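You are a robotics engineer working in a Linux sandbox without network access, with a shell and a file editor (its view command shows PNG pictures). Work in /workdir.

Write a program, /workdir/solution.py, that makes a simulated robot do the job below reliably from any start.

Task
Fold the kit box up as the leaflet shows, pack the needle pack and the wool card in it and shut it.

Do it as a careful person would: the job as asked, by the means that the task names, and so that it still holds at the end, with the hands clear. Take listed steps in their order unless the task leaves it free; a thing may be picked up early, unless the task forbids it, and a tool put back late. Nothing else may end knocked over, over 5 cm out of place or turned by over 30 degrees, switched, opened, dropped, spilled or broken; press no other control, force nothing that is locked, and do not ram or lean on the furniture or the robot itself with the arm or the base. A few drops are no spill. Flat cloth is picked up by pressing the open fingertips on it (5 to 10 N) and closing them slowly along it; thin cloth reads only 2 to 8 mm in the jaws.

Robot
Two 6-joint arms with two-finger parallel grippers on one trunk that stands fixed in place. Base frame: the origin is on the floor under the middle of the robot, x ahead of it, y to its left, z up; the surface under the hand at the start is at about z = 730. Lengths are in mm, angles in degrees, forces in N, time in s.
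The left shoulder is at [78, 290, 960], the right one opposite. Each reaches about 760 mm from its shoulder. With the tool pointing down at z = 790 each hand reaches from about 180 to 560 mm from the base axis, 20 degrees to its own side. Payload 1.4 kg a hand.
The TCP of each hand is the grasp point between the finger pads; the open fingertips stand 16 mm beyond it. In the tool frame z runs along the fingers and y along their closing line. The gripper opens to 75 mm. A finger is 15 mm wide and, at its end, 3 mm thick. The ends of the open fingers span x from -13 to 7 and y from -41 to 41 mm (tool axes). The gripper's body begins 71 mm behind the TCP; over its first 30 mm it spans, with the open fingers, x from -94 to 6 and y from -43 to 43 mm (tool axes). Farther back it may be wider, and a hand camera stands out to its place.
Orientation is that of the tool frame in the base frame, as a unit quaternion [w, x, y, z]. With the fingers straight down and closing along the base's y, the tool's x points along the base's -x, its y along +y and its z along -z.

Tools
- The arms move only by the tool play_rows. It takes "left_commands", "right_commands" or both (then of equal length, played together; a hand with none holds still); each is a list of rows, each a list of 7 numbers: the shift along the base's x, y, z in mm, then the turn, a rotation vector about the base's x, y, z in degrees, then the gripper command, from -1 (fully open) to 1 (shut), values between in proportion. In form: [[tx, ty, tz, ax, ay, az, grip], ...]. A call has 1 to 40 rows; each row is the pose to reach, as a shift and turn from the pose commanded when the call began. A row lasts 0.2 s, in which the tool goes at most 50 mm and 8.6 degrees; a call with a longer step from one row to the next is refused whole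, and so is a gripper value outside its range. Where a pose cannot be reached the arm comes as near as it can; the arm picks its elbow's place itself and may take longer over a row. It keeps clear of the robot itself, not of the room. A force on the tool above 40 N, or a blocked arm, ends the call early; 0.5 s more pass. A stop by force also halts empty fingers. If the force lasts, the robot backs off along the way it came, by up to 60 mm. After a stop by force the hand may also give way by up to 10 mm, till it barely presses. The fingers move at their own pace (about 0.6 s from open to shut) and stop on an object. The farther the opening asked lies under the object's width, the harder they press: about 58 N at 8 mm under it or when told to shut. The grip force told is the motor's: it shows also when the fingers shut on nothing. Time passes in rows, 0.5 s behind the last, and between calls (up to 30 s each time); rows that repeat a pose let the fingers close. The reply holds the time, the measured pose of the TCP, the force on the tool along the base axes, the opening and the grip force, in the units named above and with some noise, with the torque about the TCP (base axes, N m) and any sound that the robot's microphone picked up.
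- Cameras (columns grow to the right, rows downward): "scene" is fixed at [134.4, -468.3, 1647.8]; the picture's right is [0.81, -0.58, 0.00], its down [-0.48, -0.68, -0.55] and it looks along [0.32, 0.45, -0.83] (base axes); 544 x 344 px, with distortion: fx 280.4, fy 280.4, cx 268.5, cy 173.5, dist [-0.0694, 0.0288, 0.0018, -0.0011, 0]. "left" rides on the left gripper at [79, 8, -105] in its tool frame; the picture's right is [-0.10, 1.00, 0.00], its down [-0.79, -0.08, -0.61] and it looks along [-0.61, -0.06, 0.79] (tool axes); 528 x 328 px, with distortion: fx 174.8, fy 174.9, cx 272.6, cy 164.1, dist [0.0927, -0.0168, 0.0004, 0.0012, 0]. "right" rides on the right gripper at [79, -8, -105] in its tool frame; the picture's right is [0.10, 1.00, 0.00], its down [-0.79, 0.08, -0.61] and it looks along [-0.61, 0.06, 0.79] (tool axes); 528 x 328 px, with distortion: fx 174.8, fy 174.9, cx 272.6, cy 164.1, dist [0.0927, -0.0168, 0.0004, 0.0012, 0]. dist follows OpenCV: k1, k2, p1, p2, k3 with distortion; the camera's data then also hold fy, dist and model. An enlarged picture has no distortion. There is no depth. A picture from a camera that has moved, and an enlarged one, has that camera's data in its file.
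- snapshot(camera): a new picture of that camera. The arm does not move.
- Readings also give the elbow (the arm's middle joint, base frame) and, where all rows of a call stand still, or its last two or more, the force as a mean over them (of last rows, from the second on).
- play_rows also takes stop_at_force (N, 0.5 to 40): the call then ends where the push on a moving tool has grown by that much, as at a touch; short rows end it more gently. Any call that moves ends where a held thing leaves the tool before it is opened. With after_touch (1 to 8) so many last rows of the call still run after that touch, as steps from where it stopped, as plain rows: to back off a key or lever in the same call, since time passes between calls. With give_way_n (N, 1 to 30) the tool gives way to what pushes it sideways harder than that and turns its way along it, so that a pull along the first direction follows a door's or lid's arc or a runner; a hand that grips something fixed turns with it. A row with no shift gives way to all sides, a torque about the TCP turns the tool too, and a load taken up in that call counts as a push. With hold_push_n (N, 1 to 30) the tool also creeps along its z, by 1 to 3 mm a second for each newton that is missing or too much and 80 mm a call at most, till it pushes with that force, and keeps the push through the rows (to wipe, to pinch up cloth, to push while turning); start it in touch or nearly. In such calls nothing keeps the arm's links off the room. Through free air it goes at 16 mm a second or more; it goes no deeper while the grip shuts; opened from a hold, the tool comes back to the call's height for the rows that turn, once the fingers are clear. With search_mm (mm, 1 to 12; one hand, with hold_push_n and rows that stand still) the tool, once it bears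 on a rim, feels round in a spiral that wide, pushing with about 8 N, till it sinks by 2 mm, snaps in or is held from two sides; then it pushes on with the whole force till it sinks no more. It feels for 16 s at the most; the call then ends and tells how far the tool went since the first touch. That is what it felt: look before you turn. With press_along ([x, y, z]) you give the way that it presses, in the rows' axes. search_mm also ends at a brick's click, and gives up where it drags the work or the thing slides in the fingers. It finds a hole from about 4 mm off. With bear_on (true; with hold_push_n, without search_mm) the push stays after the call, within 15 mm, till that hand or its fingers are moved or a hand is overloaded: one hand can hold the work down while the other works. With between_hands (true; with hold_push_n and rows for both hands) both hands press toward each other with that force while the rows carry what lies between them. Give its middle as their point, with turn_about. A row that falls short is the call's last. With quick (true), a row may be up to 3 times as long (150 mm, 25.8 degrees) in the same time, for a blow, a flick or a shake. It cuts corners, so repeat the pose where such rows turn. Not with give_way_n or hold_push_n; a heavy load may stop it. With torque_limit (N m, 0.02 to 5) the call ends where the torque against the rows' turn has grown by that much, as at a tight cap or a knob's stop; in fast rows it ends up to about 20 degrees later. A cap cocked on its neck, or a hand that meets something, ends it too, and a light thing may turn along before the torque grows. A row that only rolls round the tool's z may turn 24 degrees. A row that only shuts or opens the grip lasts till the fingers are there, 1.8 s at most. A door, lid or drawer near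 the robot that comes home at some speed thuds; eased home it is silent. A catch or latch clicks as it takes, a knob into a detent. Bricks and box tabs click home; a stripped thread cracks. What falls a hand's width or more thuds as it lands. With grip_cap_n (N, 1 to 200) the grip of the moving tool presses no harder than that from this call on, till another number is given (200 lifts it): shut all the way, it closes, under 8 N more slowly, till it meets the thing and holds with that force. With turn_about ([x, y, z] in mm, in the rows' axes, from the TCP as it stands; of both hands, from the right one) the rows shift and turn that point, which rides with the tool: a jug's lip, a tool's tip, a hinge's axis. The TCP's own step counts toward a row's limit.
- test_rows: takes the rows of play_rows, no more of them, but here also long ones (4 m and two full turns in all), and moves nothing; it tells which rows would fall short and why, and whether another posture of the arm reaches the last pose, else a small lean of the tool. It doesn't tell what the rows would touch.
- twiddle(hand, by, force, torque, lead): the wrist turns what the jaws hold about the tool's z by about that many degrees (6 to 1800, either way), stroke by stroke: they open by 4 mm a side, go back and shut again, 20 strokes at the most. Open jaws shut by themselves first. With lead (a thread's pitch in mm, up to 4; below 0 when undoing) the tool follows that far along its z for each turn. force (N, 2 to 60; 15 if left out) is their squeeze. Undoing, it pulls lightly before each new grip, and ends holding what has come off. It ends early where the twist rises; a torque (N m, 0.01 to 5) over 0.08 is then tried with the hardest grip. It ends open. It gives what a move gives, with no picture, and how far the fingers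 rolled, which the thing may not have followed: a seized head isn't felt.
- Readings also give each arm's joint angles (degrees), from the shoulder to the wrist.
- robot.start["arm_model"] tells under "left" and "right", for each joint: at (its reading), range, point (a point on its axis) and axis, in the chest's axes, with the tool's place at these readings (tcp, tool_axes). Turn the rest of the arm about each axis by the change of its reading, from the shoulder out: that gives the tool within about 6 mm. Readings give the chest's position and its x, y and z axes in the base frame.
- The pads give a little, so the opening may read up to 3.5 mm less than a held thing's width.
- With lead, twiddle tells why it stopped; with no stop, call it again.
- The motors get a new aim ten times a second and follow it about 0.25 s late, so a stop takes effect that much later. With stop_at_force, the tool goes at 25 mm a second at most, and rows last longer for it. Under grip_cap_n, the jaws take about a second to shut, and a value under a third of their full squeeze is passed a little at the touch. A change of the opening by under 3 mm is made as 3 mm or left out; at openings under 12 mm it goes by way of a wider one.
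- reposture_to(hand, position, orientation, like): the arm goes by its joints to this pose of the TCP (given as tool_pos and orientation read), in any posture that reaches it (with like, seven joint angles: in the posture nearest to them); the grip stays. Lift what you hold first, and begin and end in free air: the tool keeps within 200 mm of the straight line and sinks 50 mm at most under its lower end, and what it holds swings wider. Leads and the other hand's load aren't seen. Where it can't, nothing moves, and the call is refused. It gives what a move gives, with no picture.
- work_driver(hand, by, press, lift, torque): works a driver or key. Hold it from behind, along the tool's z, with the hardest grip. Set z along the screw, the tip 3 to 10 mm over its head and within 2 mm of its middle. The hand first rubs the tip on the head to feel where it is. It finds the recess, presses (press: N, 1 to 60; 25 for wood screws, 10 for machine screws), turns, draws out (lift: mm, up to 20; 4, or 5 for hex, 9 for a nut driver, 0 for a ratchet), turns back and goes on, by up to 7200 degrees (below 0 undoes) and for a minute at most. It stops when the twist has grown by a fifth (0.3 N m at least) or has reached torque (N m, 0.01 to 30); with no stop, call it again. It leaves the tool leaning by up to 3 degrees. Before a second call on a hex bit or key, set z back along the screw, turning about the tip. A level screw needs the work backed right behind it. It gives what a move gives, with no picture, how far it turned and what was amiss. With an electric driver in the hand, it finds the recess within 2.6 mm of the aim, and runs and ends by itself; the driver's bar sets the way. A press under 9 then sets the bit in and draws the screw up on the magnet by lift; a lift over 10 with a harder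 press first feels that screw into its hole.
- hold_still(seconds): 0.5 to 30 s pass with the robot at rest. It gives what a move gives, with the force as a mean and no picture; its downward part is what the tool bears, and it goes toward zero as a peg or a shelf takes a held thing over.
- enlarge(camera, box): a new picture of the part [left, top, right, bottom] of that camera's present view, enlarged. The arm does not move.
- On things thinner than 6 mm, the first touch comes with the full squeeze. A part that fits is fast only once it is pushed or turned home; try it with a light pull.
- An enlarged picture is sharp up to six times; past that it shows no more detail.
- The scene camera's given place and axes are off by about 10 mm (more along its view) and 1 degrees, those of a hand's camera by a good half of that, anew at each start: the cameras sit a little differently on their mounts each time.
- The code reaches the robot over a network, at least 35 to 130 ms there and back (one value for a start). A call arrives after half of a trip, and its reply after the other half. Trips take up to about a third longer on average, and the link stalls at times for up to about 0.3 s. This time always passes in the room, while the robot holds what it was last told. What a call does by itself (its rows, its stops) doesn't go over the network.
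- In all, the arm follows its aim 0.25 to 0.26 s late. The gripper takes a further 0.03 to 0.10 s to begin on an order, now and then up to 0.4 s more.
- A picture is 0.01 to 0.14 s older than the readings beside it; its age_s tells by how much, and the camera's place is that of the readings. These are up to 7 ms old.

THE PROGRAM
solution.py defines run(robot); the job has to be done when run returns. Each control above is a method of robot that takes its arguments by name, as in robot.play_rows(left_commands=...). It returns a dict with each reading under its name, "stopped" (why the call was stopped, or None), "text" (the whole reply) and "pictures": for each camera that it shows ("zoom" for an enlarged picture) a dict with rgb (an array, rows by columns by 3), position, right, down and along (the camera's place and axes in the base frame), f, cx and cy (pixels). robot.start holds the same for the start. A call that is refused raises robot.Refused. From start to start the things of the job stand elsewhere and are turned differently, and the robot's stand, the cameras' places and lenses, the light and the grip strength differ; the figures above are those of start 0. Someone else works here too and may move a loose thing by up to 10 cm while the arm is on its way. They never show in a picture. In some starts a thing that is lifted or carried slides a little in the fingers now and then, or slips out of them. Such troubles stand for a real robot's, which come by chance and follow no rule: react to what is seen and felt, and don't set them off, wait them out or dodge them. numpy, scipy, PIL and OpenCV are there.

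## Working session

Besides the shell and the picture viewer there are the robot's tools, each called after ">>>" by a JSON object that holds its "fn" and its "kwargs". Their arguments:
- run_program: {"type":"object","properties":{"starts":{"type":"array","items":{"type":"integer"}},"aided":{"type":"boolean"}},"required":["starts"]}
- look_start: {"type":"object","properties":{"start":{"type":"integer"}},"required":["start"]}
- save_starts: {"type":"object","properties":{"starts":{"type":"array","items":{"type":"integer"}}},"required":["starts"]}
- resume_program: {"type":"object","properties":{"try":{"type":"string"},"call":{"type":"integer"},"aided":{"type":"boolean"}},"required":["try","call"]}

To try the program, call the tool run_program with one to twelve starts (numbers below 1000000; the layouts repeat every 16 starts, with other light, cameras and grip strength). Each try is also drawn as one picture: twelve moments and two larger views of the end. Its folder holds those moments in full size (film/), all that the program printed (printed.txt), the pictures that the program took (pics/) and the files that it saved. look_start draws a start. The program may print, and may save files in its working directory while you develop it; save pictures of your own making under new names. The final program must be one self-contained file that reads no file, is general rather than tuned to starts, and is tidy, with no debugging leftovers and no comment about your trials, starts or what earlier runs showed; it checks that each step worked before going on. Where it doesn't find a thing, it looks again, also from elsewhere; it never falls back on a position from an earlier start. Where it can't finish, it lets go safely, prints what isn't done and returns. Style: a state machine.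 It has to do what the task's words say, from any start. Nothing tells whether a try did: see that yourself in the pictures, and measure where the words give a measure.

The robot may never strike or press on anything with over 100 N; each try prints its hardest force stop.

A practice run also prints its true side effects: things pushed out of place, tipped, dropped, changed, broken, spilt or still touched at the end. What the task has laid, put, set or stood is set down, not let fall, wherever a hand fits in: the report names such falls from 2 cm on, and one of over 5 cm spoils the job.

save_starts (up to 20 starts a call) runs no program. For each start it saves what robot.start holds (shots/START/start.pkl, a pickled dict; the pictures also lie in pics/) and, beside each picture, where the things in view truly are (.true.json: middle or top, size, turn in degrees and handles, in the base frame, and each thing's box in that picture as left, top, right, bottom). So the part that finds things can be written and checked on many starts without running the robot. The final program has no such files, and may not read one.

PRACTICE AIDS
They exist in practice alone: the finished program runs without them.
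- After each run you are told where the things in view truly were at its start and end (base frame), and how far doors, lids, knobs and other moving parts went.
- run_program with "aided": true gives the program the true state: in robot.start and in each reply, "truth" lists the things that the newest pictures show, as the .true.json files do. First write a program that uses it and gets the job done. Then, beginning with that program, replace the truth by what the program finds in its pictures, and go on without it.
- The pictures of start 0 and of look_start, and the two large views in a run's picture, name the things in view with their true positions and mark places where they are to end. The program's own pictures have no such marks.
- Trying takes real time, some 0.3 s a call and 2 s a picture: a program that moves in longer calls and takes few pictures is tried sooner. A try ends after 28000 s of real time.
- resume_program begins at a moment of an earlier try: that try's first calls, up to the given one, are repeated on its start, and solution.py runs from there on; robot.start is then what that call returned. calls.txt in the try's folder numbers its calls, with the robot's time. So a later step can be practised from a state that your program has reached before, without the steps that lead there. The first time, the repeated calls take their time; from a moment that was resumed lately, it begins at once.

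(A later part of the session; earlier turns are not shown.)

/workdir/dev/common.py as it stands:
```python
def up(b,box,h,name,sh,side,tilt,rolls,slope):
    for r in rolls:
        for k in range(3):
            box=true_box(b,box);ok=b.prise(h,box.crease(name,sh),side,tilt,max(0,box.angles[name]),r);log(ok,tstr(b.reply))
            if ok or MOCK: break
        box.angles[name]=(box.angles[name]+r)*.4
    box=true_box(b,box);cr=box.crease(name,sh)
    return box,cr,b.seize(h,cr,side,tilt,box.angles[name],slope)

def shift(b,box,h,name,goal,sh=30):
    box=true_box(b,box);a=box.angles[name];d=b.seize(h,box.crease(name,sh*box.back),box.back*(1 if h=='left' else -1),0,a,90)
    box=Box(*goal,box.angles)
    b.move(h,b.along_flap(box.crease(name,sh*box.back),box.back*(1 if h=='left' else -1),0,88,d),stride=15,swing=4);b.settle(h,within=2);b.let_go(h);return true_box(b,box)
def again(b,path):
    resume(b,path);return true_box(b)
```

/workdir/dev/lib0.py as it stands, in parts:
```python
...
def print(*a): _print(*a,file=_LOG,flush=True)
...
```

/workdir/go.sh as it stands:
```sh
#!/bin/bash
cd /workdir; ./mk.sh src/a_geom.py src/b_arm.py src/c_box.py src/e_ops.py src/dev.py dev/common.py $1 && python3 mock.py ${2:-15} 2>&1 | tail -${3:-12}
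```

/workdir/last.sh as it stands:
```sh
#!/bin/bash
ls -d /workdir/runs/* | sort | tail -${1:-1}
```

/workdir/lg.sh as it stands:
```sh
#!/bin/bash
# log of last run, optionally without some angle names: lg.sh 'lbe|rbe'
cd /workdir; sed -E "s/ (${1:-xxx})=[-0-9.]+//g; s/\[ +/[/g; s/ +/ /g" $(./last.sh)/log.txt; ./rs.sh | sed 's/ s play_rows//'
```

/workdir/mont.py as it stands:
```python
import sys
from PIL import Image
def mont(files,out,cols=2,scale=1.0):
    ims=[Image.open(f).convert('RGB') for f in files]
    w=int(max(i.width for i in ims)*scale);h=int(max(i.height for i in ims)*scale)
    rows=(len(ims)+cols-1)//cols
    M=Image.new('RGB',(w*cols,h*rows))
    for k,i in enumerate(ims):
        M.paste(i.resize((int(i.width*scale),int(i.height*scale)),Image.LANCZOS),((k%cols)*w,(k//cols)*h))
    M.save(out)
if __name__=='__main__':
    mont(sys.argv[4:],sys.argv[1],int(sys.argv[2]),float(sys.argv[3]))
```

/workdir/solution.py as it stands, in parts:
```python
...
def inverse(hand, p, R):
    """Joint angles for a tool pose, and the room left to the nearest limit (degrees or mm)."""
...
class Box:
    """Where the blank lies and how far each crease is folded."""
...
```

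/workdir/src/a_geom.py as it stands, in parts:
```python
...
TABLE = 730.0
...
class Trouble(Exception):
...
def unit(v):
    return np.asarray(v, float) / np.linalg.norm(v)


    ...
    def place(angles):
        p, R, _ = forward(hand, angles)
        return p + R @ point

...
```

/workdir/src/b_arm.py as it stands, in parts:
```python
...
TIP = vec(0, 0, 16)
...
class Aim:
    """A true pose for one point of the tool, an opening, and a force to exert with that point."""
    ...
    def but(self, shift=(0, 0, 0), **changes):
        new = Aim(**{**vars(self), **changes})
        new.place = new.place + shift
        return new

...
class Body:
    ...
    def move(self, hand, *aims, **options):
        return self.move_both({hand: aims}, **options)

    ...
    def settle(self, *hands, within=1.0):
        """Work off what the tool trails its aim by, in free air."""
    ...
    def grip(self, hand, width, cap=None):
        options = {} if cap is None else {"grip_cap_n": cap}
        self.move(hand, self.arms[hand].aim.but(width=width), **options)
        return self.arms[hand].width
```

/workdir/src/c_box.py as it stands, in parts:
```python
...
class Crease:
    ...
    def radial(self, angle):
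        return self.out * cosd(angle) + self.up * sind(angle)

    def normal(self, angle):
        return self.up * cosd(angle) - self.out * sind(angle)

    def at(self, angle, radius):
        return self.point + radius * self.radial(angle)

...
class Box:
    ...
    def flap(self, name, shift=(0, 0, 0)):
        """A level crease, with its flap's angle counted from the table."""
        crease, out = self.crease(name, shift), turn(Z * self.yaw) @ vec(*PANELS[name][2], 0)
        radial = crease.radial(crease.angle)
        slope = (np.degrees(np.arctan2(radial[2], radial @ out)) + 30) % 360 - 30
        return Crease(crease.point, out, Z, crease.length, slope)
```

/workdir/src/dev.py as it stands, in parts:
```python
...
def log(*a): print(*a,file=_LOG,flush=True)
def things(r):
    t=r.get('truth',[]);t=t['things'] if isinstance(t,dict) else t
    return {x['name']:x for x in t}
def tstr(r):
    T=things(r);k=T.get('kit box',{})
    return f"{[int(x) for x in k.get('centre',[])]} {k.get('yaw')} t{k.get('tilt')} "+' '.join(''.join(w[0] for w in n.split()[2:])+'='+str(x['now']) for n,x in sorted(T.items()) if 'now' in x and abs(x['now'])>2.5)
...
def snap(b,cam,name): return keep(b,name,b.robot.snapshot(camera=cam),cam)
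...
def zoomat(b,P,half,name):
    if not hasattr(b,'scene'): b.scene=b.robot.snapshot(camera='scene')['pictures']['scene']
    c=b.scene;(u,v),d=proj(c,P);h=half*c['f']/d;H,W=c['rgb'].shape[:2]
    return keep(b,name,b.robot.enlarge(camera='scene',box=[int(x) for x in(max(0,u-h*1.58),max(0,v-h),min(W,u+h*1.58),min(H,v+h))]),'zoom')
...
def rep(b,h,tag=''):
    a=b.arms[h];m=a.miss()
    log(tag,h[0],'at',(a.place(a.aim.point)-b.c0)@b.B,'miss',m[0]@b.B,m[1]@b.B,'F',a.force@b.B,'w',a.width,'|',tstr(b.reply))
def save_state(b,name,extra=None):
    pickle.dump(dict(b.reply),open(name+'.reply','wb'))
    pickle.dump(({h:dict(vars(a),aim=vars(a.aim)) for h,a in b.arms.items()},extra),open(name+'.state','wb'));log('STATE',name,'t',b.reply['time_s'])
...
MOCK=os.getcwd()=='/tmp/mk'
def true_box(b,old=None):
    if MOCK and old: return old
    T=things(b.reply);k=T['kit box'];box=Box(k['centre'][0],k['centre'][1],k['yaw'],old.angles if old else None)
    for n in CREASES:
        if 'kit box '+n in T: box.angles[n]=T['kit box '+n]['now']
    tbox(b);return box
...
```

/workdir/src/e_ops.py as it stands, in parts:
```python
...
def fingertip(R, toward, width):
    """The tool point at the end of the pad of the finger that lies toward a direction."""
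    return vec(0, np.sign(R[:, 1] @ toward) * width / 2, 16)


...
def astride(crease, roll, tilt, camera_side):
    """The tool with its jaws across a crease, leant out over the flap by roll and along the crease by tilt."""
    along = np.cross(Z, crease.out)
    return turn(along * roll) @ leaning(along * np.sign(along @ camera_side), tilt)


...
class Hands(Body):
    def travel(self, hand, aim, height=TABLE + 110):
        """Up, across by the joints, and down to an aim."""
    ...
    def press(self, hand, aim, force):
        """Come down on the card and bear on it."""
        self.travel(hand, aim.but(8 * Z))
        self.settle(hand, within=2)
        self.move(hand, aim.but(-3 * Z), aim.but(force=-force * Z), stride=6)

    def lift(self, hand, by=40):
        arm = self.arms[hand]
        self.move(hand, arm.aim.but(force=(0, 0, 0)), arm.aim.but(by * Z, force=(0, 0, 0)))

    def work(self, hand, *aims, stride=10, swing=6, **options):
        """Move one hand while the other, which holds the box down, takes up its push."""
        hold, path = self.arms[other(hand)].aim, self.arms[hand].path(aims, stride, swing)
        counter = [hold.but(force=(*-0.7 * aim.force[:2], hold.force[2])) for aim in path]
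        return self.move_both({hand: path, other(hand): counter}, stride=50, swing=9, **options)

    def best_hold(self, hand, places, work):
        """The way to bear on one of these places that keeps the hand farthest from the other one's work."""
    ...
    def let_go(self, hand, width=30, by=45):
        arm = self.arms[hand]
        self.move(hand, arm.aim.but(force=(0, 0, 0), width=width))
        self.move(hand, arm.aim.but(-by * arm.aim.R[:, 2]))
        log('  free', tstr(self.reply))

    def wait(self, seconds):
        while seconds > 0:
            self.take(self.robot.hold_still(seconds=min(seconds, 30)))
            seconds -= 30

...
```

```bash
cd /workdir && cat dev/e20.py dev/e21.py dev/e22.py dev/e29.py dev/e30.py; cat mock.py; cat mk.sh rs.sh; ls dev runs
```

```text
def run(robot):
    b=Hands(robot);box=again(b,'030_start15/s0');h='left';o='right'
    names=('right side','left side');sh=25*box.back
    ways=[b.sweep_way(box.flap(n,sh),box.back,140) for n in names];log([b.arms[h].room(w) for w in ways])
    b.travel(h,ways[0][0].but(40*Z),TABLE+80)
    b.press(o,b.best_hold(o,[box.place(0,-150,3)],ways[0]+ways[1]),12)
    for n in names:
        box=true_box(b,box);f=box.flap(n,sh);way=b.sweep_way(f,box.back,140)
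        b.travel(h,way[0].but(10*f.out),TABLE+70);b.settle(h,within=2)
        for i in(0,5,10): b.move(h,*way[i:i+5],stride=10);rep(b,h,'sweep')
        last=b.sweep_way(f,box.back,148)[-1]
        for F in(12,18,24):
            b.move(h,last.but(force=-F*(Z+.22*f.out)));b.wait(3);rep(b,h,f'press {F}')
        b.move(h,*[w.but(force=w.force*.6) for w in way[:4:-1]],way[4].but(12*f.out,force=(0,0,0)),stride=15);b.lift(h,40);log('free',tstr(b.reply))
    b.lift(o,60);save_state(b,'sides')
    zoomat(b,box.place(0,0,30),150,'z0')
def run(robot):
    b=Hands(robot);box=again(b,'037_start15/sides')
    for h,end,v in(('left','back',-140),('right','front',190)):
        box=true_box(b,box);names=[f'{s} {end} ear' for s in('left','right')]
        ways=[b.ear_way(h,box,n) for n in names];log([(b.arms[h].room(w),w[0].width) for w in ways])
        b.travel(h,ways[0][0].but(50*Z),TABLE+80)
        b.press(other(h),b.best_hold(other(h),[box.place(0,v,3)],ways[0]+ways[1]),10)
        for n in names:
            box=true_box(b,box);b.fold_ear(h,b.ear_way(h,box,n),5)
        b.lift(other(h),80)
    save_state(b,'ears')
    h='right';o='left';sh=-20*box.away;side=-box.away
    for r in(33,36):
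        box=true_box(b,box);f=box.flap('inner wall',sh);ok=b.prise(h,f,side,0,max(f.angle,0),r);log(ok,tstr(b.reply))
        if MOCK: box.angles['inner wall']=20
    box=true_box(b,box);f=box.flap('inner wall',sh);s=f.angle+30;way=b.pull_way(box,sh,20,s)
    b.press(o,b.best_hold(o,[box.place(x,45,3) for x in(-15,0,15)],way),15)
    d=b.seize(h,f,side,0,f.angle,s,20);way=b.pull_way(box,sh,d,s)
    for i in(0,4,8): b.move(h,*way[i:i+4],stride=12);rep(b,h,'pull')
    b.wait(4);b.move(h,*[w.but(force=w.force*k) for w,k in zip(way[10:5:-1],(.7,.5,.3,.1,0))]);rep(b,h,'eased')
    b.let_go(h,36);b.press(o,b.best_hold(o,[box.place(0,170,3)],way),15);save_state(b,'pulled')
    if MOCK: box=box.but({'front wall':50,'inner wall':20})
    box=true_box(b,box);carry,squeeze=b.roll_over(box,sh)
    b.travel(h,carry[0].but(-15*box.back));b.settle(h,within=2)
    b.move(h,*carry,stride=10);rep(b,h,'carry')
    for i in range(5):
        b.move(h,squeeze[i],stride=5,swing=4,grip_cap_n=20);rep(b,h,f'squeeze{i}')
    b.grip(h,0);rep(b,h,'shut');b.grip(h,0,cap=200);rep(b,h,'hard');save_state(b,'squeezed')
    zoomat(b,box.place(0,-60,30),100,'z0')
def run(robot):
    b=Hands(robot);box=again(b,'038_start15/pulled')
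    h='right';o='left';sh=-20*box.away;side=-box.away
    if MOCK: box=box.but({'front wall':50,'inner wall':20})
    carry,squeeze=b.roll_over(box,sh)
    b.lift(o,80);log(tstr(b.reply))
    b.press(o,b.best_hold(o,[box.place(x,35,3) for x in(-15,0,15)],carry+squeeze),17);log(tstr(b.reply))
    box=true_box(b,box);rest=box.angles['front wall'];iw=box.angles['inner wall'];way=[]
    for front,total,push in((rest,rest+iw,0),(65,65+iw+5,1),(78,78+iw+12,2),(88,135,2.5),(88,150,2.5),(88,165,2.5),(88,180,2.5)):
        f=box.but({'front wall':front,'wall top':4,'inner wall':total-front-4}).flap('inner wall',sh)
        R=astride(f,40,0,side);way.append(Aim(f.at(total,33)-1.5*f.normal(total),R,46,fingertip(R,box.back,48),push*f.normal(total)))
    b.travel(h,way[0].but(-15*box.back));b.settle(h,within=2);save_state(b,'ready')
    for i,w in enumerate(way):
        b.work(h,w);rep(b,h,'carry')
        if i in(0,2,4,6): snap(b,'right',f'c{i}')
    save_state(b,'carried')
    for i in range(5):
        b.work(h,squeeze[i],stride=5,swing=4,grip_cap_n=20);rep(b,h,f'squeeze{i}')
    b.grip(h,0);rep(b,h,'shut');b.grip(h,0,cap=200);rep(b,h,'hard');save_state(b,'squeezed')
    zoomat(b,box.place(0,-60,30),100,'z0');snap(b,'right','l0')
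def run(robot):
    b=Hands(robot);box=again(b,'046_start15/topped')
    h='right';o='left';side=-box.away;a=b.arms[h];sh=-20*box.away
    b.move(o,b.arms[o].aim.but(120*box.back+20*Z))
    b.move(h,Aim(a.place()+25*box.back,a.pose()[1],0));b.move(h,a.aim.but(25*box.back),a.aim.but(25*box.back+80*Z),a.aim.but(-80*box.back+100*Z));log(tstr(b.reply))
    box=true_box(b,box)
    if MOCK: box=box.but({'front wall':52,'wall top':55,'inner wall':30})
    rest,wt,iw=[box.angles[n] for n in('front wall','wall top','inner wall')];way=[]
    f=box.flap('front wall',sh)
    def cup(front,z,w,lean,push,down):
        R=astride(f,lean,0,side);return Aim(f.at(front,z)-1.5*f.normal(front),R,w,fingertip(R,-box.back,w),force=push*f.normal(front)-down*Z)
    def at(z,w,down=0,H=3,v=-72): return Aim(box.place(-20,v,z),astride(f,0,0,side),w,force=H*box.back-down*Z)
    b.press(o,b.best_hold(o,[box.place(x,50,3) for x in(-15,0,15)],[at(24,12)]),15)
    b.travel(h,cup(rest,36,50,50,0,0).but(-25*box.back));b.settle(h,within=2)
    b.work(h,cup(rest,36,50,50,0,0),cup(65,36,48,45,1.5,0),cup(78,36,46,40,3,0),cup(88,36,42,35,4.5,0));rep(b,h,'cup');save_state(b,'cupped')
    for z,w,lean in((35,35,25),(34,28,15),(32,22,5),(28,16,0)): b.work(h,cup(90,z,w,lean,4,2),grip_cap_n=20);rep(b,h,'squeeze')
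    b.work(h,at(28,0,4),grip_cap_n=8);b.wait(1);rep(b,h,'8N')
    b.work(h,at(28,0,4),grip_cap_n=200);rep(b,h,'58N');snap(b,'right','c1')
    b.work(h,at(28,0,0,0));b.let_go(h,30,60);zoomat(b,box.place(0,-60,30),100,'z0')
def run(robot):
    b=Hands(robot);box=again(b,'048_start15/cupped')
    h='right';o='left';side=-box.away;a=b.arms[h];sh=-20*box.away
    f=box.flap('front wall',sh)
    def cup(z,w,lean,push,down):
        R=astride(f,lean,0,side);return Aim(f.at(90,z-1.5)-1.5*box.back,R,w,fingertip(R,-box.back,w),force=push*box.back-down*Z)
    for z,w,lean,H in((32,50,28,4.5),(30,47,15,4.5),(24,43,4,4),(17,37,0,3),(12,29,0,2)): b.work(h,cup(z,w,lean,H,1.5),grip_cap_n=25);rep(b,h,'squeeze')
    b.work(h,cup(11,20,0,2,0));rep(b,h,'w20')
    b.work(h,cup(11,10,0,1,0).but(width=0));b.wait(1);rep(b,h,'25N')
    b.work(h,cup(11,10,0,1,0).but(width=0),grip_cap_n=200);rep(b,h,'58N');snap(b,'right','c1');save_state(b,'pinched')
    b.work(h,cup(9,10,0,1,3).but(width=0),grip_cap_n=5);b.wait(1);rep(b,h,'5N')
    b.work(h,cup(11,10,0,0,0).but(width=30),grip_cap_n=200);rep(b,h,'open');b.let_go(h,30,65);zoomat(b,box.place(0,-60,30),100,'z0')
"""dry run of solution.py on an ideal arm: catches typos, reach and arm-arm problems. usage: mock.py start | mock.py run/state"""
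import sys,pickle,json,glob,os,copy,runpy,numpy as np
from scipy.spatial.transform import Rotation as Ro
os.makedirs('/tmp/mk',exist_ok=True);os.chdir('/tmp/mk')
G=runpy.run_path('/workdir/solution.py')
class Robot:
    class Refused(Exception): pass
    def __init__(s,a):
        if a.isdigit():
            s.start=pickle.load(open(f'/workdir/shots/{a}/start.pkl','rb'))
            T={}
            for f in glob.glob(f'/workdir/shots/{a}/pics/*.true.json'):
                t=json.load(open(f));T.update({x['name']:x for x in(t['things'] if isinstance(t,dict) else t)})
            s.start['truth']=list(T.values())
        else: s.start=pickle.load(open(f'/workdir/runs/{a}.reply','rb'))
        s.r=dict(s.start);s.r['text']='';s.r['stopped']=None;s.n=0;s.seen=set()
        s.pics=s.start.get('pictures') or pickle.load(open('/workdir/shots/15/start.pkl','rb'))['pictures']
    def play_rows(s,left_commands=None,right_commands=None,**k):
        s.n+=1;P={h:G['read_pose'](s.r,h) for h in G['HANDS']};C={'left':left_commands,'right':right_commands};Q=dict(P)
        for i in range(len(left_commands or right_commands)):
            for h,c in C.items():
                if c: Q[h]=(P[h][0]+c[i][:3],G['turn'](c[i][3:6])@P[h][1]);s.r[h+'_width']=(1-c[i][6])*37.5
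            B={h:G['bulk'](h,G['Aim'](*Q[h],s.r[h+'_width'],np.zeros(3))) for h in Q}
            g=G['gap'](B['left'],B['right']);line=[f.lineno for f in __import__('traceback').extract_stack() if f.name=='run'][-1]
            if g<0 and (line,'g') not in s.seen: print('call',s.n,'line',line,'arms gap',round(g));s.seen.add((line,'g'))
            for h in Q:
                c=B[h][15:17];d=np.hypot(np.maximum(c[:,0]-140,0),np.maximum(np.maximum(890-c[:,2],c[:,2]-930),0)).min()
                if d<85 and (line,h) not in s.seen: print('call',s.n,'line',line,h,'near body',round(d));s.seen.add((line,h))
                if (B[h][2:6,2]-B[h][2:6,3]*.6).min()<725 and (line,h,'t') not in s.seen: print('call',s.n,'line',line,h,'low');s.seen.add((line,h,'t'))
        for h in Q:
            x,y,z,w=Ro.from_matrix(Q[h][1]).as_quat();s.r[h+'_tool_pos']=list(Q[h][0]);s.r[h+'_orientation']=[w,x,y,z]
        return dict(s.r)
    def hold_still(s,**k): return dict(s.r)
    def snapshot(s,camera): return dict(s.r,pictures=s.pics)
    def enlarge(s,camera,box): return dict(s.r,pictures={'zoom':s.pics[camera]})
r=Robot(sys.argv[1]);G['run'](r);print('mock ok',r.n,'calls')
#!/bin/bash
cd /workdir; cat "$@" > solution.py; python3 -m py_compile solution.py
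#!/bin/bash
# list saved states with the call numbers to resume from
D=${1:-$(/workdir/last.sh)}
python3 - $D <<'PY'
import sys,re
D=sys.argv[1];C=[l for l in open(D+'/calls.txt')]
for l in open(D+'/log.txt'):
    if l.startswith('STATE'):
        t=l.split()[-1];print(l.strip(),[c.strip()[:40] for c in C if re.search(r'\b'+re.escape(t)+r'\b',c[:60])])
PY
dev:
common.py
e1.py
e10.py
e11.py
e12.py
e13.py
e14.py
e15.py
e16.py
e17.py
e18.py
e19.py
e2.py
e20.py
e21.py
e22.py
e23.py
e24.py
e25.py
e26.py
e27.py
e28.py
e29.py
e3.py
e30.py
e4.py
e5.py
e6.py
e7.py
e8.py
e9.py
kin.py
lib0.py
model0.py
plan.py

runs:
002_start6
003_start9
004_start6
005_start6
006_start6
007_start15
008_start15
009_start15
009_start7
010_start15
011_start15
012_start15
013_start15
014_start15
015_start15
016_start15
017_start15
018_start15
019_start15
020_start15
021_start15
022_start15
023_start15
024_start15
025_start15
026_start15
027_start15
028_start15
029_start15
030_start15
031_start15
032_start15
033_start15
034_start15
035_start15
036_start15
037_start15
038_start15
039_start15
040_start15
041_start15
042_start15
043_start15
044_start15
045_start15
046_start15
047_start15
048_start15
049_start15
```

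```bash
cd /workdir && cat shots/15/pics/000_scene.true.json 2>/dev/null | head -c 5000 || ls shots/15; ls shots/15 shots/15/*
```

```text
{"time_s": 0.0, "things": [{"name": "kit box", "centre": [443.0, 50.0, 731.0], "size": [173.0, 153.0, 3.0], "yaw": -23.0, "tilt": 0, "foot_top_z": [730.0, 733.0], "box": [276, 158, 374, 223]}, {"name": "needle pack", "centre": [490.0, -221.0, 740.0], "size": [135.0, 36.0, 20.0], "yaw": -45.0, "tilt": 0, "foot_top_z": [730.0, 750.0], "box": [350, 113, 378, 146]}, {"name": "kit box inside", "top": [443.0, 52.0, 733.0], "size": [146.0, 116.0], "yaw": -23.0}, {"name": "wool card", "centre": [515.0, 435.0, 739.0], "size": [110.0, 51.0, 18.0], "yaw": -1.0, "tilt": 0, "foot_top_z": [730.0, 748.0], "box": [145, 251, 204, 298]}, {"name": "kit box left back ear", "centre": [379.0, 187.0, 731.0], "handles": [[397.0, 203.0, 731.0]], "moves": "turns", "axis": [0.92, -0.39, 0.0], "pivot": [367.0, 161.0, 731.0], "now": 0.0, "shut_open": [90.0, 0.0], "box": [295, 222, 331, 244]}, {"name": "kit box left lid wing", "centre": [427.0, 276.0, 731.0], "handles": [[418.0, 293.0, 731.0]], "moves": "turns", "axis": [0.39, 0.92, 0.0], "pivot": [444.0, 266.0, 731.0], "now": 0.0, "shut_open": [90.0, 0.0], "box": [234, 230, 293, 265]}, {"name": "kit box back wall", "centre": [482.0, 144.0, 731.0], "moves": "turns", "axis": [0.92, -0.39, 0.0], "pivot": [472.0, 121.0, 731.0], "now": -0.0, "shut_open": [90.0, 0.0], "box": [257, 176, 316, 230]}, {"name": "kit box left side", "centre": [339.0, 93.0, 731.0], "moves": "turns", "axis": [0.39, 0.92, 0.0], "pivot": [363.0, 84.0, 731.0], "now": -0.0, "shut_open": [90.0, 0.0], "box": [318, 199, 388, 238]}, {"name": "kit box lid", "centre": [520.0, 234.0, 731.0], "moves": "turns", "axis": [0.92, -0.39, 0.0], "pivot": [492.0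, 168.0, 731.0], "now": 0.0, "shut_open": [90.0, 0.0], "box": [199, 184, 294, 255]}, {"name": "kit box left front ear", "centre": [300.0, -1.0, 731.0], "handles": [[300.0, -26.0, 731.0]], "moves": "turns", "axis": [-0.92, 0.39, 0.0], "pivot": [310.0, 26.0, 731.0], "now": -0.0, "shut_open": [90.0, 0.0], "box": [374, 191, 405, 212]}, {"name": "kit box inner wall", "centre": [381.0, -97.0, 731.0], "handles": [[374.0, -113.0, 731.0]], "moves": "turns", "axis": [-0.92, 0.39, 0.0], "pivot": [391.0, -74.0, 731.0], "now": -0.0, "shut_open": [90.0, 0.0], "box": [349, 148, 408, 190]}, {"name": "kit box wall top", "centre": [392.0, -71.0, 731.0], "moves": "turns", "axis": [-0.92, 0.39, 0.0], "pivot": [393.0, -68.0, 731.0], "now": -0.0, "shut_open": [90.0, 0.0], "box": [347, 152, 393, 191]}, {"name": "kit box front wall", "centre": [403.0, -44.0, 731.0], "moves": "turns", "axis": [-0.92, 0.39, 0.0], "pivot": [413.0, -21.0, 731.0], "now": -0.0, "shut_open": [90.0, 0.0], "box": [330, 152, 392, 199]}, {"name": "kit box lid flap", "centre": [556.0, 319.0, 731.0], "handles": [[561.0, 332.0, 731.0]], "moves": "turns", "axis": [0.92, -0.39, 0.0], "pivot": [547.0, 299.0, 731.0], "now": 0.0, "shut_open": [90.0, 0.0], "box": [184, 204, 229, 257]}, {"name": "kit box right back ear", "centre": [585.0, 100.0, 731.0], "handles": [[590.0, 122.0, 731.0]], "moves": "turns", "axis": [0.92, -0.39, 0.0], "pivot": [575.0, 74.0, 731.0], "now": 0.0, "shut_open": [90.0, 0.0], "box": [248, 165, 277, 183]}, {"name": "kit box right lid wing", "centre": [615.0, 197.0, 731.0], "handles": [[634.0, 202.0, 731.0]], "moves": "turns", "axis": [-0.39, -0.92, 0.0], "pivot": [595.0, 202.0, 731.0], "now": 0.0, "shut_open": [90.0, 0.0], "box": [202, 179, 255, 202]}]}shots/15/start.pkl

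shots/15:
pics
start.pkl

shots/15/pics:
000_left.json
000_left.png
000_left.true.json
000_right.json
000_right.png
000_right.true.json
000_scene.json
000_scene.png
000_scene.true.json
```

View /workdir/start0/pics/000_scene.png

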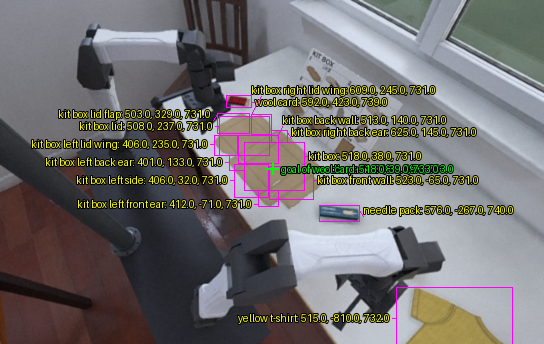

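```bash
cd /workdir && ls runs/038_start15/*.state runs/049_start15/*.state && cat > dev/e31.py <<'EOF'
def run(robot):
    b=Hands(robot);box=again(b,'038_start15/ears')
    h='right';o='left';sh=-10*box.away;side=-box.away;w=40
    def chain(fw,wt,iw): return box.but({'front wall':fw,'wall top':wt,'inner wall':iw}).flap('inner wall',sh)
    f=box.flap('inner wall',sh);root=box.flap('front wall',sh).point
    R=astride(f,20,0,side);tip=fingertip(R,f.out,w)
    def lifted(a,N=4):
        e=min(.7*a,9);c=chain(a,e,e);p=c.at(c.angle,c.length);r=unit(p-root);t=np.cross(r,np.cross(Z,f.out))
        return Aim(p,R,w,tip,-N*r+min(1.4,.12*a)*t)
    a0=lifted(0).but(force=(0,0,0))
    b.press(o,b.best_hold(o,[box.place(x,30,3) for x in(-15,0,15)],[lifted(45),lifted(90)]),15)
    b.travel(h,a0.but(10*f.out+8*Z));b.settle(h,within=1.5)
    b.move(h,a0.but(10*f.out-3*Z),a0.but(10*f.out,force=-2*Z),stride=6);rep(b,h,'down')
    b.work(h,a0.but(force=-2*Z-3*f.out),a0.but(force=-2*Z-6*f.out));rep(b,h,'in');snap(b,'right','c0')
    for A in((0,2,5),(10,15,20),(27,35,45)):
        b.work(h,*[lifted(a) for a in A]);rep(b,h,f'lift{A[-1]}')
    b.wait(2);b.work(h,lifted(35,3),lifted(25,1),lifted(20,0).but(12*f.out,force=(0,0,0)));rep(b,h,'free');save_state(b,'lifted')
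    box=true_box(b,box)
    if MOCK: box=box.but({'front wall':20})
    fw,wt,iw=[box.angles[n] for n in('front wall','wall top','inner wall')]
    lean=40;R=astride(f,lean,0,side);tip=fingertip(R,f.out,w);d=13
    def swept(fw,wt,iw,T):
        c=chain(fw,wt,iw);n=c.normal(c.angle);e=c.at(c.angle,c.length)-1.5*n
        return Aim(e+d*(R[:,2] if c.angle<90-lean else -c.radial(c.angle)),R,w,tip,T*n)
    s0=swept(fw,wt,iw,0)
    b.move(h,s0.but(22*f.out));b.settle(h,within=2)
    b.work(h,s0,*[swept(a,wt+8,iw+8,1.6) for a in np.linspace(fw+15,88,6)]);rep(b,h,'up')
    for t in(30,60,80,97):
        b.work(h,swept(89,t-10,iw+12,3),swept(89,t,iw+12,2.8+t/60));rep(b,h,f'top{t}')
    b.work(h,swept(89,97,30,4.5));b.wait(3);rep(b,h,'iw30');save_state(b,'over');zoomat(b,box.place(0,-60,30),100,'z0')
EOF
./go.sh dev/e31.py 038_start15/ears
```

```text
runs/038_start15/ears.state
runs/038_start15/pulled.state
runs/038_start15/squeezed.state
runs/049_start15/pinched.state
mock ok 29 calls
```

>>> {"fn": "resume_program", "kwargs": {"try": "038_start15", "call": 212, "aided": true}}

```text
start 15: the program ran to its end; ended at 472 s after 28 calls; force stops 1, the hardest at 40 N; side effects: kit box is still touched; picture: runs/050_start15/film.png
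truly, at the start (base frame, mm): kit box middle [443.0, 50.0, 731.0], turned -23.0 degrees; needle pack middle [490.0, -221.0, 740.0], turned -45.0 degrees; kit box inside top [443.0, 52.0, 733.0], turned -23.0 degrees; wool card middle [515.0, 435.0, 739.0], turned -1.0 degrees; kit box left back ear middle [379.0, 187.0, 731.0], turned to 0.0 degrees (shut 90.0, open 0.0); kit box left lid wing middle [427.0, 276.0, 731.0], turned to 0.0 degrees (shut 90.0, open 0.0); kit box back wall middle [482.0, 144.0, 731.0], turned to -0.0 degrees (shut 90.0, open 0.0); kit box left side middle [339.0, 93.0, 731.0], turned to -0.0 degrees (shut 90.0, open 0.0); kit box lid middle [520.0, 234.0, 731.0], turned to 0.0 degrees (shut 90.0, open 0.0); kit box left front ear middle [300.0, -1.0, 731.0], turned to -0.0 degrees (shut 90.0, open 0.0); kit box inner wall middle [381.0, -97.0, 731.0], turned to -0.0 degrees (shut 90.0, open 0.0); kit box wall top middle [392.0, -71.0, 731.0], turned to -0.0 degrees (shut 90.0, open 0.0); kit box front wall middle [403.0, -44.0, 731.0], turned to -0.0 degrees (shut 90.0, open 0.0); kit box lid flap middle [556.0, 319.0, 731.0], turned to 0.0 degrees (shut 90.0, open 0.0); kit box right back ear middle [585.0, 100.0, 731.0], turned to 0.0 degrees (shut 90.0, open 0.0); kit box right lid wing middle [615.0, 197.0, 731.0], turned to 0.0 degrees (shut 90.0, open 0.0)
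truly, at the end (base frame, mm): kit box middle [377.0, 12.0, 731.0], turned 0.0 degrees; needle pack middle [489.0, -231.0, 740.0], turned -39.0 degrees; kit box inside top [377.0, 14.0, 733.0], turned 0.0 degrees; wool card middle [515.0, 435.0, 739.0], turned -1.0 degrees; kit box left front ear middle [318.0, -64.0, 758.0], turned to 82.7 degrees (shut 90.0, open 0.0); kit box front wall middle [376.0, -90.0, 732.0], turned to 0.0 degrees (shut 90.0, open 0.0); kit box back wall middle [377.0, 115.0, 731.0], turned to 0.0 degrees (shut 90.0, open 0.0); kit box left back ear middle [317.0, 89.0, 758.0], turned to 83.4 degrees (shut 90.0, open 0.0); kit box right back ear middle [438.0, 89.0, 760.0], turned to 83.7 degrees (shut 90.0, open 0.0); kit box right front ear middle [436.0, -65.0, 760.0], turned to 83.0 degrees (shut 90.0, open 0.0); kit box wall top middle [376.0, -119.0, 732.0], turned to -0.0 degrees (shut 90.0, open 0.0); kit box left side middle [289.0, 13.0, 757.0], turned to 87.1 degrees (shut 90.0, open 0.0); kit box right side middle [466.0, 12.0, 757.0], turned to 84.3 degrees (shut 90.0, open 0.0); kit box inner wall middle [376.0, -147.0, 732.0], turned to 0.1 degrees (shut 90.0, open 0.0); kit box lid middle [377.0, 212.0, 731.0], turned to -0.0 degrees (shut 90.0, open 0.0); kit box right lid wing middle [479.0, 215.0, 732.0], turned to 0.8 degrees (shut 90.0, open 0.0)
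truly, parts that move: kit box left back ear turns from 90 (shut) to 0 (open) degrees: 0 at the start, -76.7 to 145.4 on the way, 83.4 at the end; kit box left lid wing turns from 90 (shut) to 0 (open) degrees: 0 at the start, 0 to 0.2 on the way, 0.2 at the end; kit box back wall turns from 90 (shut) to 0 (open) degrees: -0 at the start, -2.4 to 0.4 on the way, 0 at the end; kit box left side turns from 90 (shut) to 0 (open) degrees: -0 at the start, -0 to 162.3 on the way, 87.1 at the end; kit box lid turns from 90 (shut) to 0 (open) degrees: 0 at the start, -0.5 to 2 on the way, -0 at the end; kit box left front ear turns from 90 (shut) to 0 (open) degrees: -0 at the start, -76.4 to 145.4 on the way, 82.7 at the end; kit box inner wall turns from 90 (shut) to 0 (open) degrees: -0 at the start, -0 to 2.6 on the way, 0.1 at the end; kit box wall top turns from 90 (shut) to 0 (open) degrees: -0 at the start, -0.3 to 3.1 on the way, -0 at the end
```

```bash
cd /workdir && ./lg.sh 'lbe|rbe|lfe|rfe'; python3 mont.py v/a.png 2 1.3 runs/050_start15/c0.png runs/050_start15/z0.png
```

```text
hold left 17 [0. 30. 3.] [0. 0. -1.]
down r at [-10. -193.4 0. ] miss [0. 1.4 1.5] [-0.1 -0.1 0.1] F [1.6 0.5 0.8] w 40.3 | [377, 11, 731] 0.0 t0 ls=86.4 rs=84.3
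in r at [-8.2 -179.6 0.5] miss [-1.8 -2.4 1. ] [-0.9 0. 0.1] F [-2. -6.3 -0.5] w 40.9 | [377, 11, 731] 0.0 t0 ls=86.4 rs=84.3
lift5 r at [-7.6 -179.3 15.8] miss [-2.4 -1.4 1.1] [-0.6 -0. -0.1] F [0.5 -3.8 -2.7] w 40.6 | [377, 11, 731] 0.0 t0 fw=5.5 iw=2.6 ls=86.4 rs=84.3 wt=3.1
lift20 r at [-6.3 -153.2 52.6] miss [-3.7 -14.8 -1. ] [-3.4 0.2 -0.4] F [-1.8 -1.2 -1.2] w 40.3 | [377, 11, 731] 0.0 t0 ls=86.4 rs=84.3
lift45 r at [-9. -124.8 82.3] miss [-1. -13.4 3.2] [-3. -0. -0.5] F [0.3 -0.3 -0.8] w 40.3 | [377, 11, 731] 0.0 t0 ls=86.4 rs=84.3
free r at [-10.2 -178.7 50.6] miss [0.2 -1.3 1. ] [-1. -0.2 -0. ] F [-1. -0.7 1.1] w 40.3 | [377, 11, 731] 0.0 t0 ls=86.4 rs=84.3
STATE lifted t 453.2
NOTE stopped in row 6 (right hand): the force on the tool passed its limit at 40 N (the readings are from after the stop); the commanded pose is now the measured one []
up r at [-6.7 -180.2 25.9] miss [0. 0. 0.] [0. 0. 0.] F [0.6 0.9 0.5] w 40.3 | [377, 11, 731] 0.0 t0 ls=86.4 rs=84.3
top30 r at [-12.2 -48. 83.9] miss [2.2 -4.3 1.6] [-1. -0. -0.6] F [-1.3 -1.7 1.2] w 40.3 | [377, 12, 731] 0.0 t0 ls=86.4 rs=84.3
top60 r at [-11.5 -41.3 59. ] miss [1.5 2.1 9.6] [1.3 -0.2 0.2] F [-1.3 -0.7 0.1] w 40.3 | [377, 12, 731] 0.0 t0 ls=86.4 rs=84.3
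top80 r at [-17.4 -46.4 37. ] miss [7.4 10.4 17.5] [3.2 -1.3 0.5] F [0.1 -1.2 1.2] w 40.3 | [377, 12, 731] 0.0 t0 ls=86.4 rs=84.3
top97 r at [-22.8 -52.2 22.5] miss [12.8 15. 19.9] [4.2 -1.7 0.7] F [-0.5 -0.6 0.9] w 40.3 | [377, 12, 731] 0.0 t0 ls=86.5 rs=84.3
iw30 r at [-21.8 -62.6 11.5] miss [11.8 21. 21.1] [4.9 -2.1 0.7] F [-0.4 0.1 0.5] w 40.3 | [377, 12, 731] 0.0 t0 ls=87.1 rs=84.3
STATE over t 471.6
STATE lifted t 453.2 ['226 453.2']
STATE over t 471.6 ['238 471.6 s hold_still', '239 471.6 s snapshot']
```

View /workdir/v/a.png

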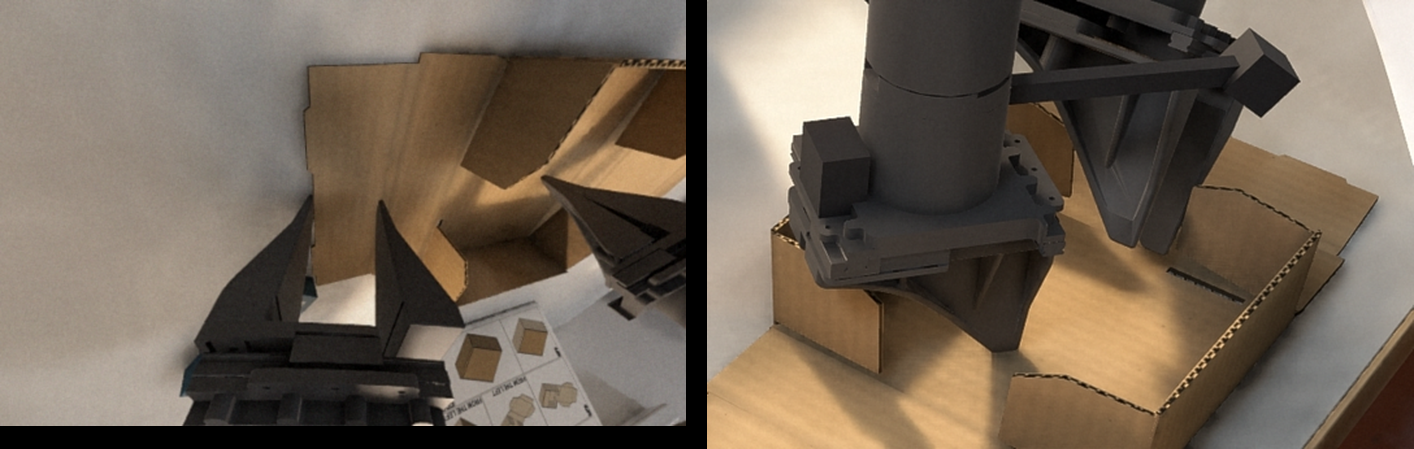

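```bash
cd /workdir && cat dev/e28.py; cat > dev/e32.py <<'EOF'
def run(robot):
    b=Hands(robot);box=again(b,'038_start15/ears')
    h='right';o='left';sh=-10*box.away;side=-box.away;w=40
    def chain(fw,wt,iw): return box.but({'front wall':fw,'wall top':wt,'inner wall':iw}).flap('inner wall',sh)
    f=box.flap('inner wall',sh);root=box.flap('front wall',sh).point
    def lifted(a,N,lean,follow):
        e=min(.55*a,9);c=chain(a,e,e);p=c.at(c.angle,c.length);r=unit(p-root);t=np.cross(r,np.cross(Z,f.out))
        R=astride(f,lean-follow*c.angle,0,side)
        return Aim(p,R,w,fingertip(R,f.out,w),-N*r+min(1.2,.08*a)*t)
    b.press(o,b.best_hold(o,[box.place(x,50,3) for x in(-15,0,15)],[lifted(45,0,0,0)]),15)
    def say(t):
        T=things(b.reply);A=[T['kit box '+n]['now'] for n in('front wall','wall top','inner wall')];c=chain(*A);a=b.arms[h]
        log(t,A,'edge',(c.at(c.angle,c.length)-b.c0)@b.B,'tip',(a.place(a.aim.point)-b.c0)@b.B,'F',a.force@b.B);return A[0]
    for N,lean,follow,groups in((4,20,0,[(0,2,5),'w',(7,),(9,),(11,),(13,),(16,),(20,)]),(4,20,0,[(0,10,22,35)]),(7,12,.5,[(0,5,10),(15,),(22,),(35,)])):
        a0=lifted(0,N,lean,follow).but(force=(0,0,0));log('trial',N,lean,follow)
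        b.travel(h,a0.but(10*f.out+8*Z),TABLE+30);b.settle(h,within=1.5)
        b.move(h,a0.but(10*f.out-3*Z),a0.but(10*f.out,force=-2*Z),stride=6)
        b.work(h,a0.but(force=-2*Z-3*f.out),a0.but(force=-2*Z-(N+2)*f.out));say('in')
        for A in groups:
            if A=='w': b.wait(3)
            else: b.work(h,*[lifted(a,N,lean,follow) for a in A],stride=30)
            if say(A)<1 and not MOCK: break
        b.work(h,b.arms[h].aim.but(15*f.out,force=(0,0,0)))
        if say('free')>4: break
    save_state(b,'lifted')
EOF
./go.sh dev/e32.py 038_start15/ears
```

```text
def run(robot):
    b=Hands(robot);box=again(b,'039_start15/squeezed')
    h='right';o='left';side=-box.away;a=b.arms[h]
    p,R=a.pose();here=Aim(a.place(),R,0);rep(b,h,'start')
    for d in(10,14,18,22,26):
        b.move(h,here.but(force=2*box.back-d*Z));b.wait(1);rep(b,h,f'D{d}')
    snap(b,'right','c0')
    b.move(o,b.arms[o].aim.but(force=(0,0,0)),b.arms[o].aim.but(70*Z+30*box.back,force=(0,0,0)));save_state(b,'topped')
    zoomat(b,box.place(0,-60,30),100,'z0')
mock ok 42 calls
```

>>> {"fn": "resume_program", "kwargs": {"try": "038_start15", "call": 212, "aided": true}}

```text
start 15: the program ran to its end; ended at 458 s after 25 calls; force stops 0; side effects: kit box is still touched; picture: runs/051_start15/film.png
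truly, at the start (base frame, mm): kit box middle [443.0, 50.0, 731.0], turned -23.0 degrees; needle pack middle [490.0, -221.0, 740.0], turned -45.0 degrees; kit box inside top [443.0, 52.0, 733.0], turned -23.0 degrees; wool card middle [515.0, 435.0, 739.0], turned -1.0 degrees; kit box left back ear middle [379.0, 187.0, 731.0], turned to 0.0 degrees (shut 90.0, open 0.0); kit box left lid wing middle [427.0, 276.0, 731.0], turned to 0.0 degrees (shut 90.0, open 0.0); kit box back wall middle [482.0, 144.0, 731.0], turned to -0.0 degrees (shut 90.0, open 0.0); kit box left side middle [339.0, 93.0, 731.0], turned to -0.0 degrees (shut 90.0, open 0.0); kit box lid middle [520.0, 234.0, 731.0], turned to 0.0 degrees (shut 90.0, open 0.0); kit box left front ear middle [300.0, -1.0, 731.0], turned to -0.0 degrees (shut 90.0, open 0.0); kit box inner wall middle [381.0, -97.0, 731.0], turned to -0.0 degrees (shut 90.0, open 0.0); kit box wall top middle [392.0, -71.0, 731.0], turned to -0.0 degrees (shut 90.0, open 0.0); kit box front wall middle [403.0, -44.0, 731.0], turned to -0.0 degrees (shut 90.0, open 0.0); kit box lid flap middle [556.0, 319.0, 731.0], turned to 0.0 degrees (shut 90.0, open 0.0); kit box right back ear middle [585.0, 100.0, 731.0], turned to 0.0 degrees (shut 90.0, open 0.0); kit box right lid wing middle [615.0, 197.0, 731.0], turned to 0.0 degrees (shut 90.0, open 0.0)
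truly, at the end (base frame, mm): kit box middle [377.0, 12.0, 731.0], turned 0.0 degrees; needle pack middle [489.0, -231.0, 740.0], turned -39.0 degrees; kit box inside top [377.0, 14.0, 733.0], turned 0.0 degrees; wool card middle [515.0, 435.0, 739.0], turned -1.0 degrees; kit box inner wall middle [377.0, -147.0, 732.0], turned to 0.0 degrees (shut 90.0, open 0.0); kit box left back ear middle [317.0, 88.0, 759.0], turned to 83.4 degrees (shut 90.0, open 0.0); kit box back wall middle [377.0, 114.0, 732.0], turned to 0.1 degrees (shut 90.0, open 0.0); kit box wall top middle [377.0, -119.0, 732.0], turned to -0.0 degrees (shut 90.0, open 0.0); kit box right back ear middle [438.0, 89.0, 760.0], turned to 83.7 degrees (shut 90.0, open 0.0); kit box front wall middle [377.0, -90.0, 732.0], turned to -0.0 degrees (shut 90.0, open 0.0); kit box left side middle [289.0, 12.0, 757.0], turned to 86.4 degrees (shut 90.0, open 0.0); kit box left front ear middle [318.0, -64.0, 759.0], turned to 83.6 degrees (shut 90.0, open 0.0); kit box right side middle [466.0, 12.0, 757.0], turned to 84.3 degrees (shut 90.0, open 0.0); kit box right front ear middle [437.0, -64.0, 760.0], turned to 83.0 degrees (shut 90.0, open 0.0); kit box lid middle [376.0, 211.0, 732.0], turned to -0.1 degrees (shut 90.0, open 0.0); kit box left lid wing middle [275.0, 214.0, 732.0], turned to 0.2 degrees (shut 90.0, open 0.0)
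truly, parts that move: kit box left back ear turns from 90 (shut) to 0 (open) degrees: 0 at the start, 0 to 83.4 on the way, 83.4 at the end; kit box left lid wing turns from 90 (shut) to 0 (open) degrees: 0 at the start, 0 to 0.2 on the way, 0.2 at the end; kit box back wall turns from 90 (shut) to 0 (open) degrees: -0 at the start, -0 to 0.2 on the way, 0.1 at the end; kit box left side turns from 90 (shut) to 0 (open) degrees: -0 at the start, -0 to 86.4 on the way, 86.4 at the end; kit box lid turns from 90 (shut) to 0 (open) degrees: 0 at the start, -0.2 to 0 on the way, -0.1 at the end; kit box left front ear turns from 90 (shut) to 0 (open) degrees: -0 at the start, -0 to 83.6 on the way, 83.6 at the end; kit box inner wall turns from 90 (shut) to 0 (open) degrees: -0 at the start, -0 to 1 on the way, 0 at the end; kit box wall top turns from 90 (shut) to 0 (open) degrees: -0 at the start, -0.3 to 0.9 on the way, -0 at the end
```

```bash
cd /workdir && ./lg.sh 'lbe|rbe|lfe|rfe'
```

```text
hold left 69 [-15. 50. 3.] [-0.1 -0.5 -0.9]
trial 4 20 0
in [0.0, -0.3, 0.2] edge [-10. -182. 1.4] tip [-2.9 -155.7 7. ] F [-0.2 0.4 -1.1]
(0, 2, 5) [0.0, -0.3, 0.2] edge [-10. -182. 1.4] tip [-6.4 -158.7 22.8] F [1.7 -0.2 -0.5]
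free [0.0, -0.3, 0.2] edge [-10. -182. 1.4] tip [-11.9 -194. 17.8] F [2.6 0.8 -1.5]
trial 4 20 0
in [0.0, -0.3, 0.2] edge [-10. -182. 1.4] tip [-7.1 -155.7 7.5] F [-0.7 -0.2 1.4]
(0, 10, 22, 35) [0.0, -0.3, 0.2] edge [-10. -182. 1.4] tip [-8.3 -138.8 73.7] F [-1. -0.2 -0.4]
free [0.0, -0.3, 0.2] edge [-10. -182. 1.4] tip [-13.7 -166.2 74. ] F [1.1 1.1 -0.1]
trial 7 12 0.5
in [0.3, -0.3, 0.2] edge [-10. -182. 1.9] tip [-12.8 -178. 1.1] F [-2.1 -10.5 1.2]
(0, 5, 10) [0.1, 0.9, 1.0] edge [-10. -182. 3.4] tip [-12.3 -171.1 28.6] F [-1.7 -2.7 -0.2]
free [-0.0, -0.0, 0.0] edge [-10. -182. 1.5] tip [-7.2 -190.7 28.8] F [0.4 0.5 -1. ]
STATE lifted t 457.7
STATE lifted t 457.7 ['237 457.7']
```

```bash
cd /workdir && cat > dev/e33.py <<'EOF'
def run(robot):
    b=Hands(robot);box=again(b,'038_start15/pulled')
    h='right';o='left';sh=-5*box.away;side=-box.away
    if MOCK: box=box.but({'front wall':50,'inner wall':20})
    fw,iw=box.angles['front wall'],box.angles['inner wall'];f=box.flap('front wall',sh);s=fw+.87*iw
    def deep(slope,w=0,d=1.5,F=0): return Aim(f.at(fw,51),astride(f,90-slope,0,side),w,TIP-d*Z,F*-Z)
    b.travel(h,deep(s,28).but(66*f.radial(s)));b.settle(h,within=2)
    b.move(h,deep(s,28),stride=15);b.settle(h,within=1.2);b.grip(h,0,cap=40);rep(b,h,'deep')
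    for a in(90,110,130):
        b.move(h,deep(a,F=4));rep(b,h,f'twist{a}')
    b.wait(2);snap(b,'right','c0');b.move(h,deep(100,F=1));b.let_go(h,26,65);save_state(b,'topped')
    sh=-20*box.away;box=true_box(b,box)
    if MOCK: box=box.but({'wall top':40,'inner wall':10})
    rest,wt,iw=[box.angles[n] for n in('front wall','wall top','inner wall')];way=[]
    for front,t,i,push in((rest,wt,iw,0),(65,wt+3,iw+2,1),(78,wt+8,iw+4,2),(88,wt+15,iw+8,2.5),(88,wt+25,iw+15,3),(88,82,iw+25,3.5),(88,92,50,4)):
        f=box.but({'front wall':front,'wall top':t,'inner wall':i}).flap('inner wall',sh)
        R=astride(f,40,0,side);way.append(Aim(f.at(f.angle,28)-1.5*f.normal(f.angle),R,46,fingertip(R,box.back,48),push*f.normal(f.angle)))
    f=box.flap('front wall',sh)
    def cup(z,w,lean,push,down):
        R=astride(f,lean,0,side);return Aim(f.at(90,z-1.5)-1.5*box.back,R,w,fingertip(R,-box.back,w),force=push*box.back-down*Z)
    b.lift(o,80);b.press(o,b.best_hold(o,[box.place(x,50,3) for x in(-15,0,15)],way+[cup(12,20,0,0,0)]),16)
    b.travel(h,way[0].but(-15*box.back));b.settle(h,within=2)
    for i,w in enumerate(way):
        b.work(h,w)
        if i>2: rep(b,h,'carry')
    save_state(b,'carried');snap(b,'right','c1')
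    for z,w,lean,H in((32,50,28,4.5),(30,47,15,4.5),(24,43,4,4),(17,37,0,3),(12,29,0,2)): b.work(h,cup(z,w,lean,H,1.5),grip_cap_n=25);rep(b,h,'squeeze')
    b.work(h,cup(11,20,0,2,0));b.work(h,cup(11,10,0,1,0).but(width=0),grip_cap_n=200);rep(b,h,'58N')
    b.work(h,cup(9,10,0,1,3).but(width=0),grip_cap_n=5);b.wait(1);rep(b,h,'5N')
    b.work(h,cup(11,10,0,0,0).but(width=30),grip_cap_n=200);b.let_go(h,30,65);b.lift(o,80);save_state(b,'locked');log(tstr(b.reply))
EOF
./go.sh dev/e33.py 038_start15/pulled
```

```text
  File "/workdir/mock.py", line 36, in <module>
    r=Robot(sys.argv[1]);G['run'](r);print('mock ok',r.n,'calls')
                         ~~~~~~~~^^^
  File "/workdir/solution.py", line 761, in run
    b.move(h,deep(a,F=4));rep(b,h,f'twist{a}')
    ~~~~~~^^^^^^^^^^^^^^^
  File "/workdir/solution.py", line 262, in move
    return self.move_both({hand: aims}, **options)
           ~~~~~~~~~~~~~~^^^^^^^^^^^^^^^^^^^^^^^^^
  File "/workdir/solution.py", line 270, in move_both
    raise Trouble(f"the {hand} hand cannot reach a pose that it needs")
<run_path>.Trouble: the right hand cannot reach a pose that it needs
```

```bash
cd /workdir && cat > /tmp/q.py <<'EOF'
import os,runpy,numpy as np
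os.makedirs('/tmp/mk',exist_ok=True);os.chdir('/tmp/mk')
G=runpy.run_path('/workdir/solution.py');globals().update(G)
for x,y in((377,12),(377,-60),(420,0),(420,-80),(377,80)):
  box=Box(x,y,0);f=box.flap('front wall');side=-box.away
  for tilt in(0,15,30):
    out=[]
    for h in('right','left'):
      out.append([int(inverse(h,*(lambda a:(a.tcp,a.R))(Aim(f.at(50,51),astride(f,90-s,tilt,side),0)))[1]) for s in(45,60,90,110,120,130,140)])
    print(x,y,tilt,*out)
EOF
python3 /tmp/q.py
```

```text
377 12 0 [44, 59, 42, 23, 11, -3, -25] [-148, -103, -4, 47, 61, 57, 49]
377 12 15 [42, 47, 62, 42, 31, 17, 1] [-119, -69, 35, 67, 67, 64, 60]
377 12 30 [27, 31, 48, 53, 46, 38, 23] [-85, -33, 54, 64, 62, 55, 44]
377 -60 0 [43, 58, 46, 33, 24, 14, 1] [-210, -163, -59, 8, 40, 58, 53]
377 -60 15 [43, 44, 54, 53, 44, 34, 21] [-184, -133, -21, 52, 61, 59, 56]
377 -60 30 [26, 27, 38, 49, 47, 39, 32] [-153, -100, 14, 59, 58, 55, 51]
420 0 0 [43, 55, 36, 18, 5, -16, -30] [-182, -138, -42, 17, 45, 56, 48]
420 0 15 [48, 57, 59, 41, 29, 16, 0] [-150, -101, 2, 60, 67, 66, 62]
420 0 30 [36, 41, 56, 54, 46, 39, 28] [-112, -61, 44, 67, 64, 61, 51]
420 -80 0 [43, 50, 41, 30, 21, 11, -2] [-249, -203, -101, -35, -4, 23, 47]
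420 -80 15 [43, 56, 63, 52, 45, 35, 24] [-221, -171, -61, 10, 42, 59, 57]
420 -80 30 [37, 38, 46, 55, 48, 39, 31] [-186, -134, -23, 48, 60, 57, 53]
377 80 0 [46, 61, 36, 9, -14, -32, -59] [-92, -48, 27, 53, 63, 54, 45]
377 80 15 [46, 53, 55, 30, 15, -5, -24] [-59, -11, 47, 70, 62, 55, 50]
377 80 30 [32, 39, 62, 49, 35, 20, 0] [-21, 19, 65, 56, 49, 42, 38]
```

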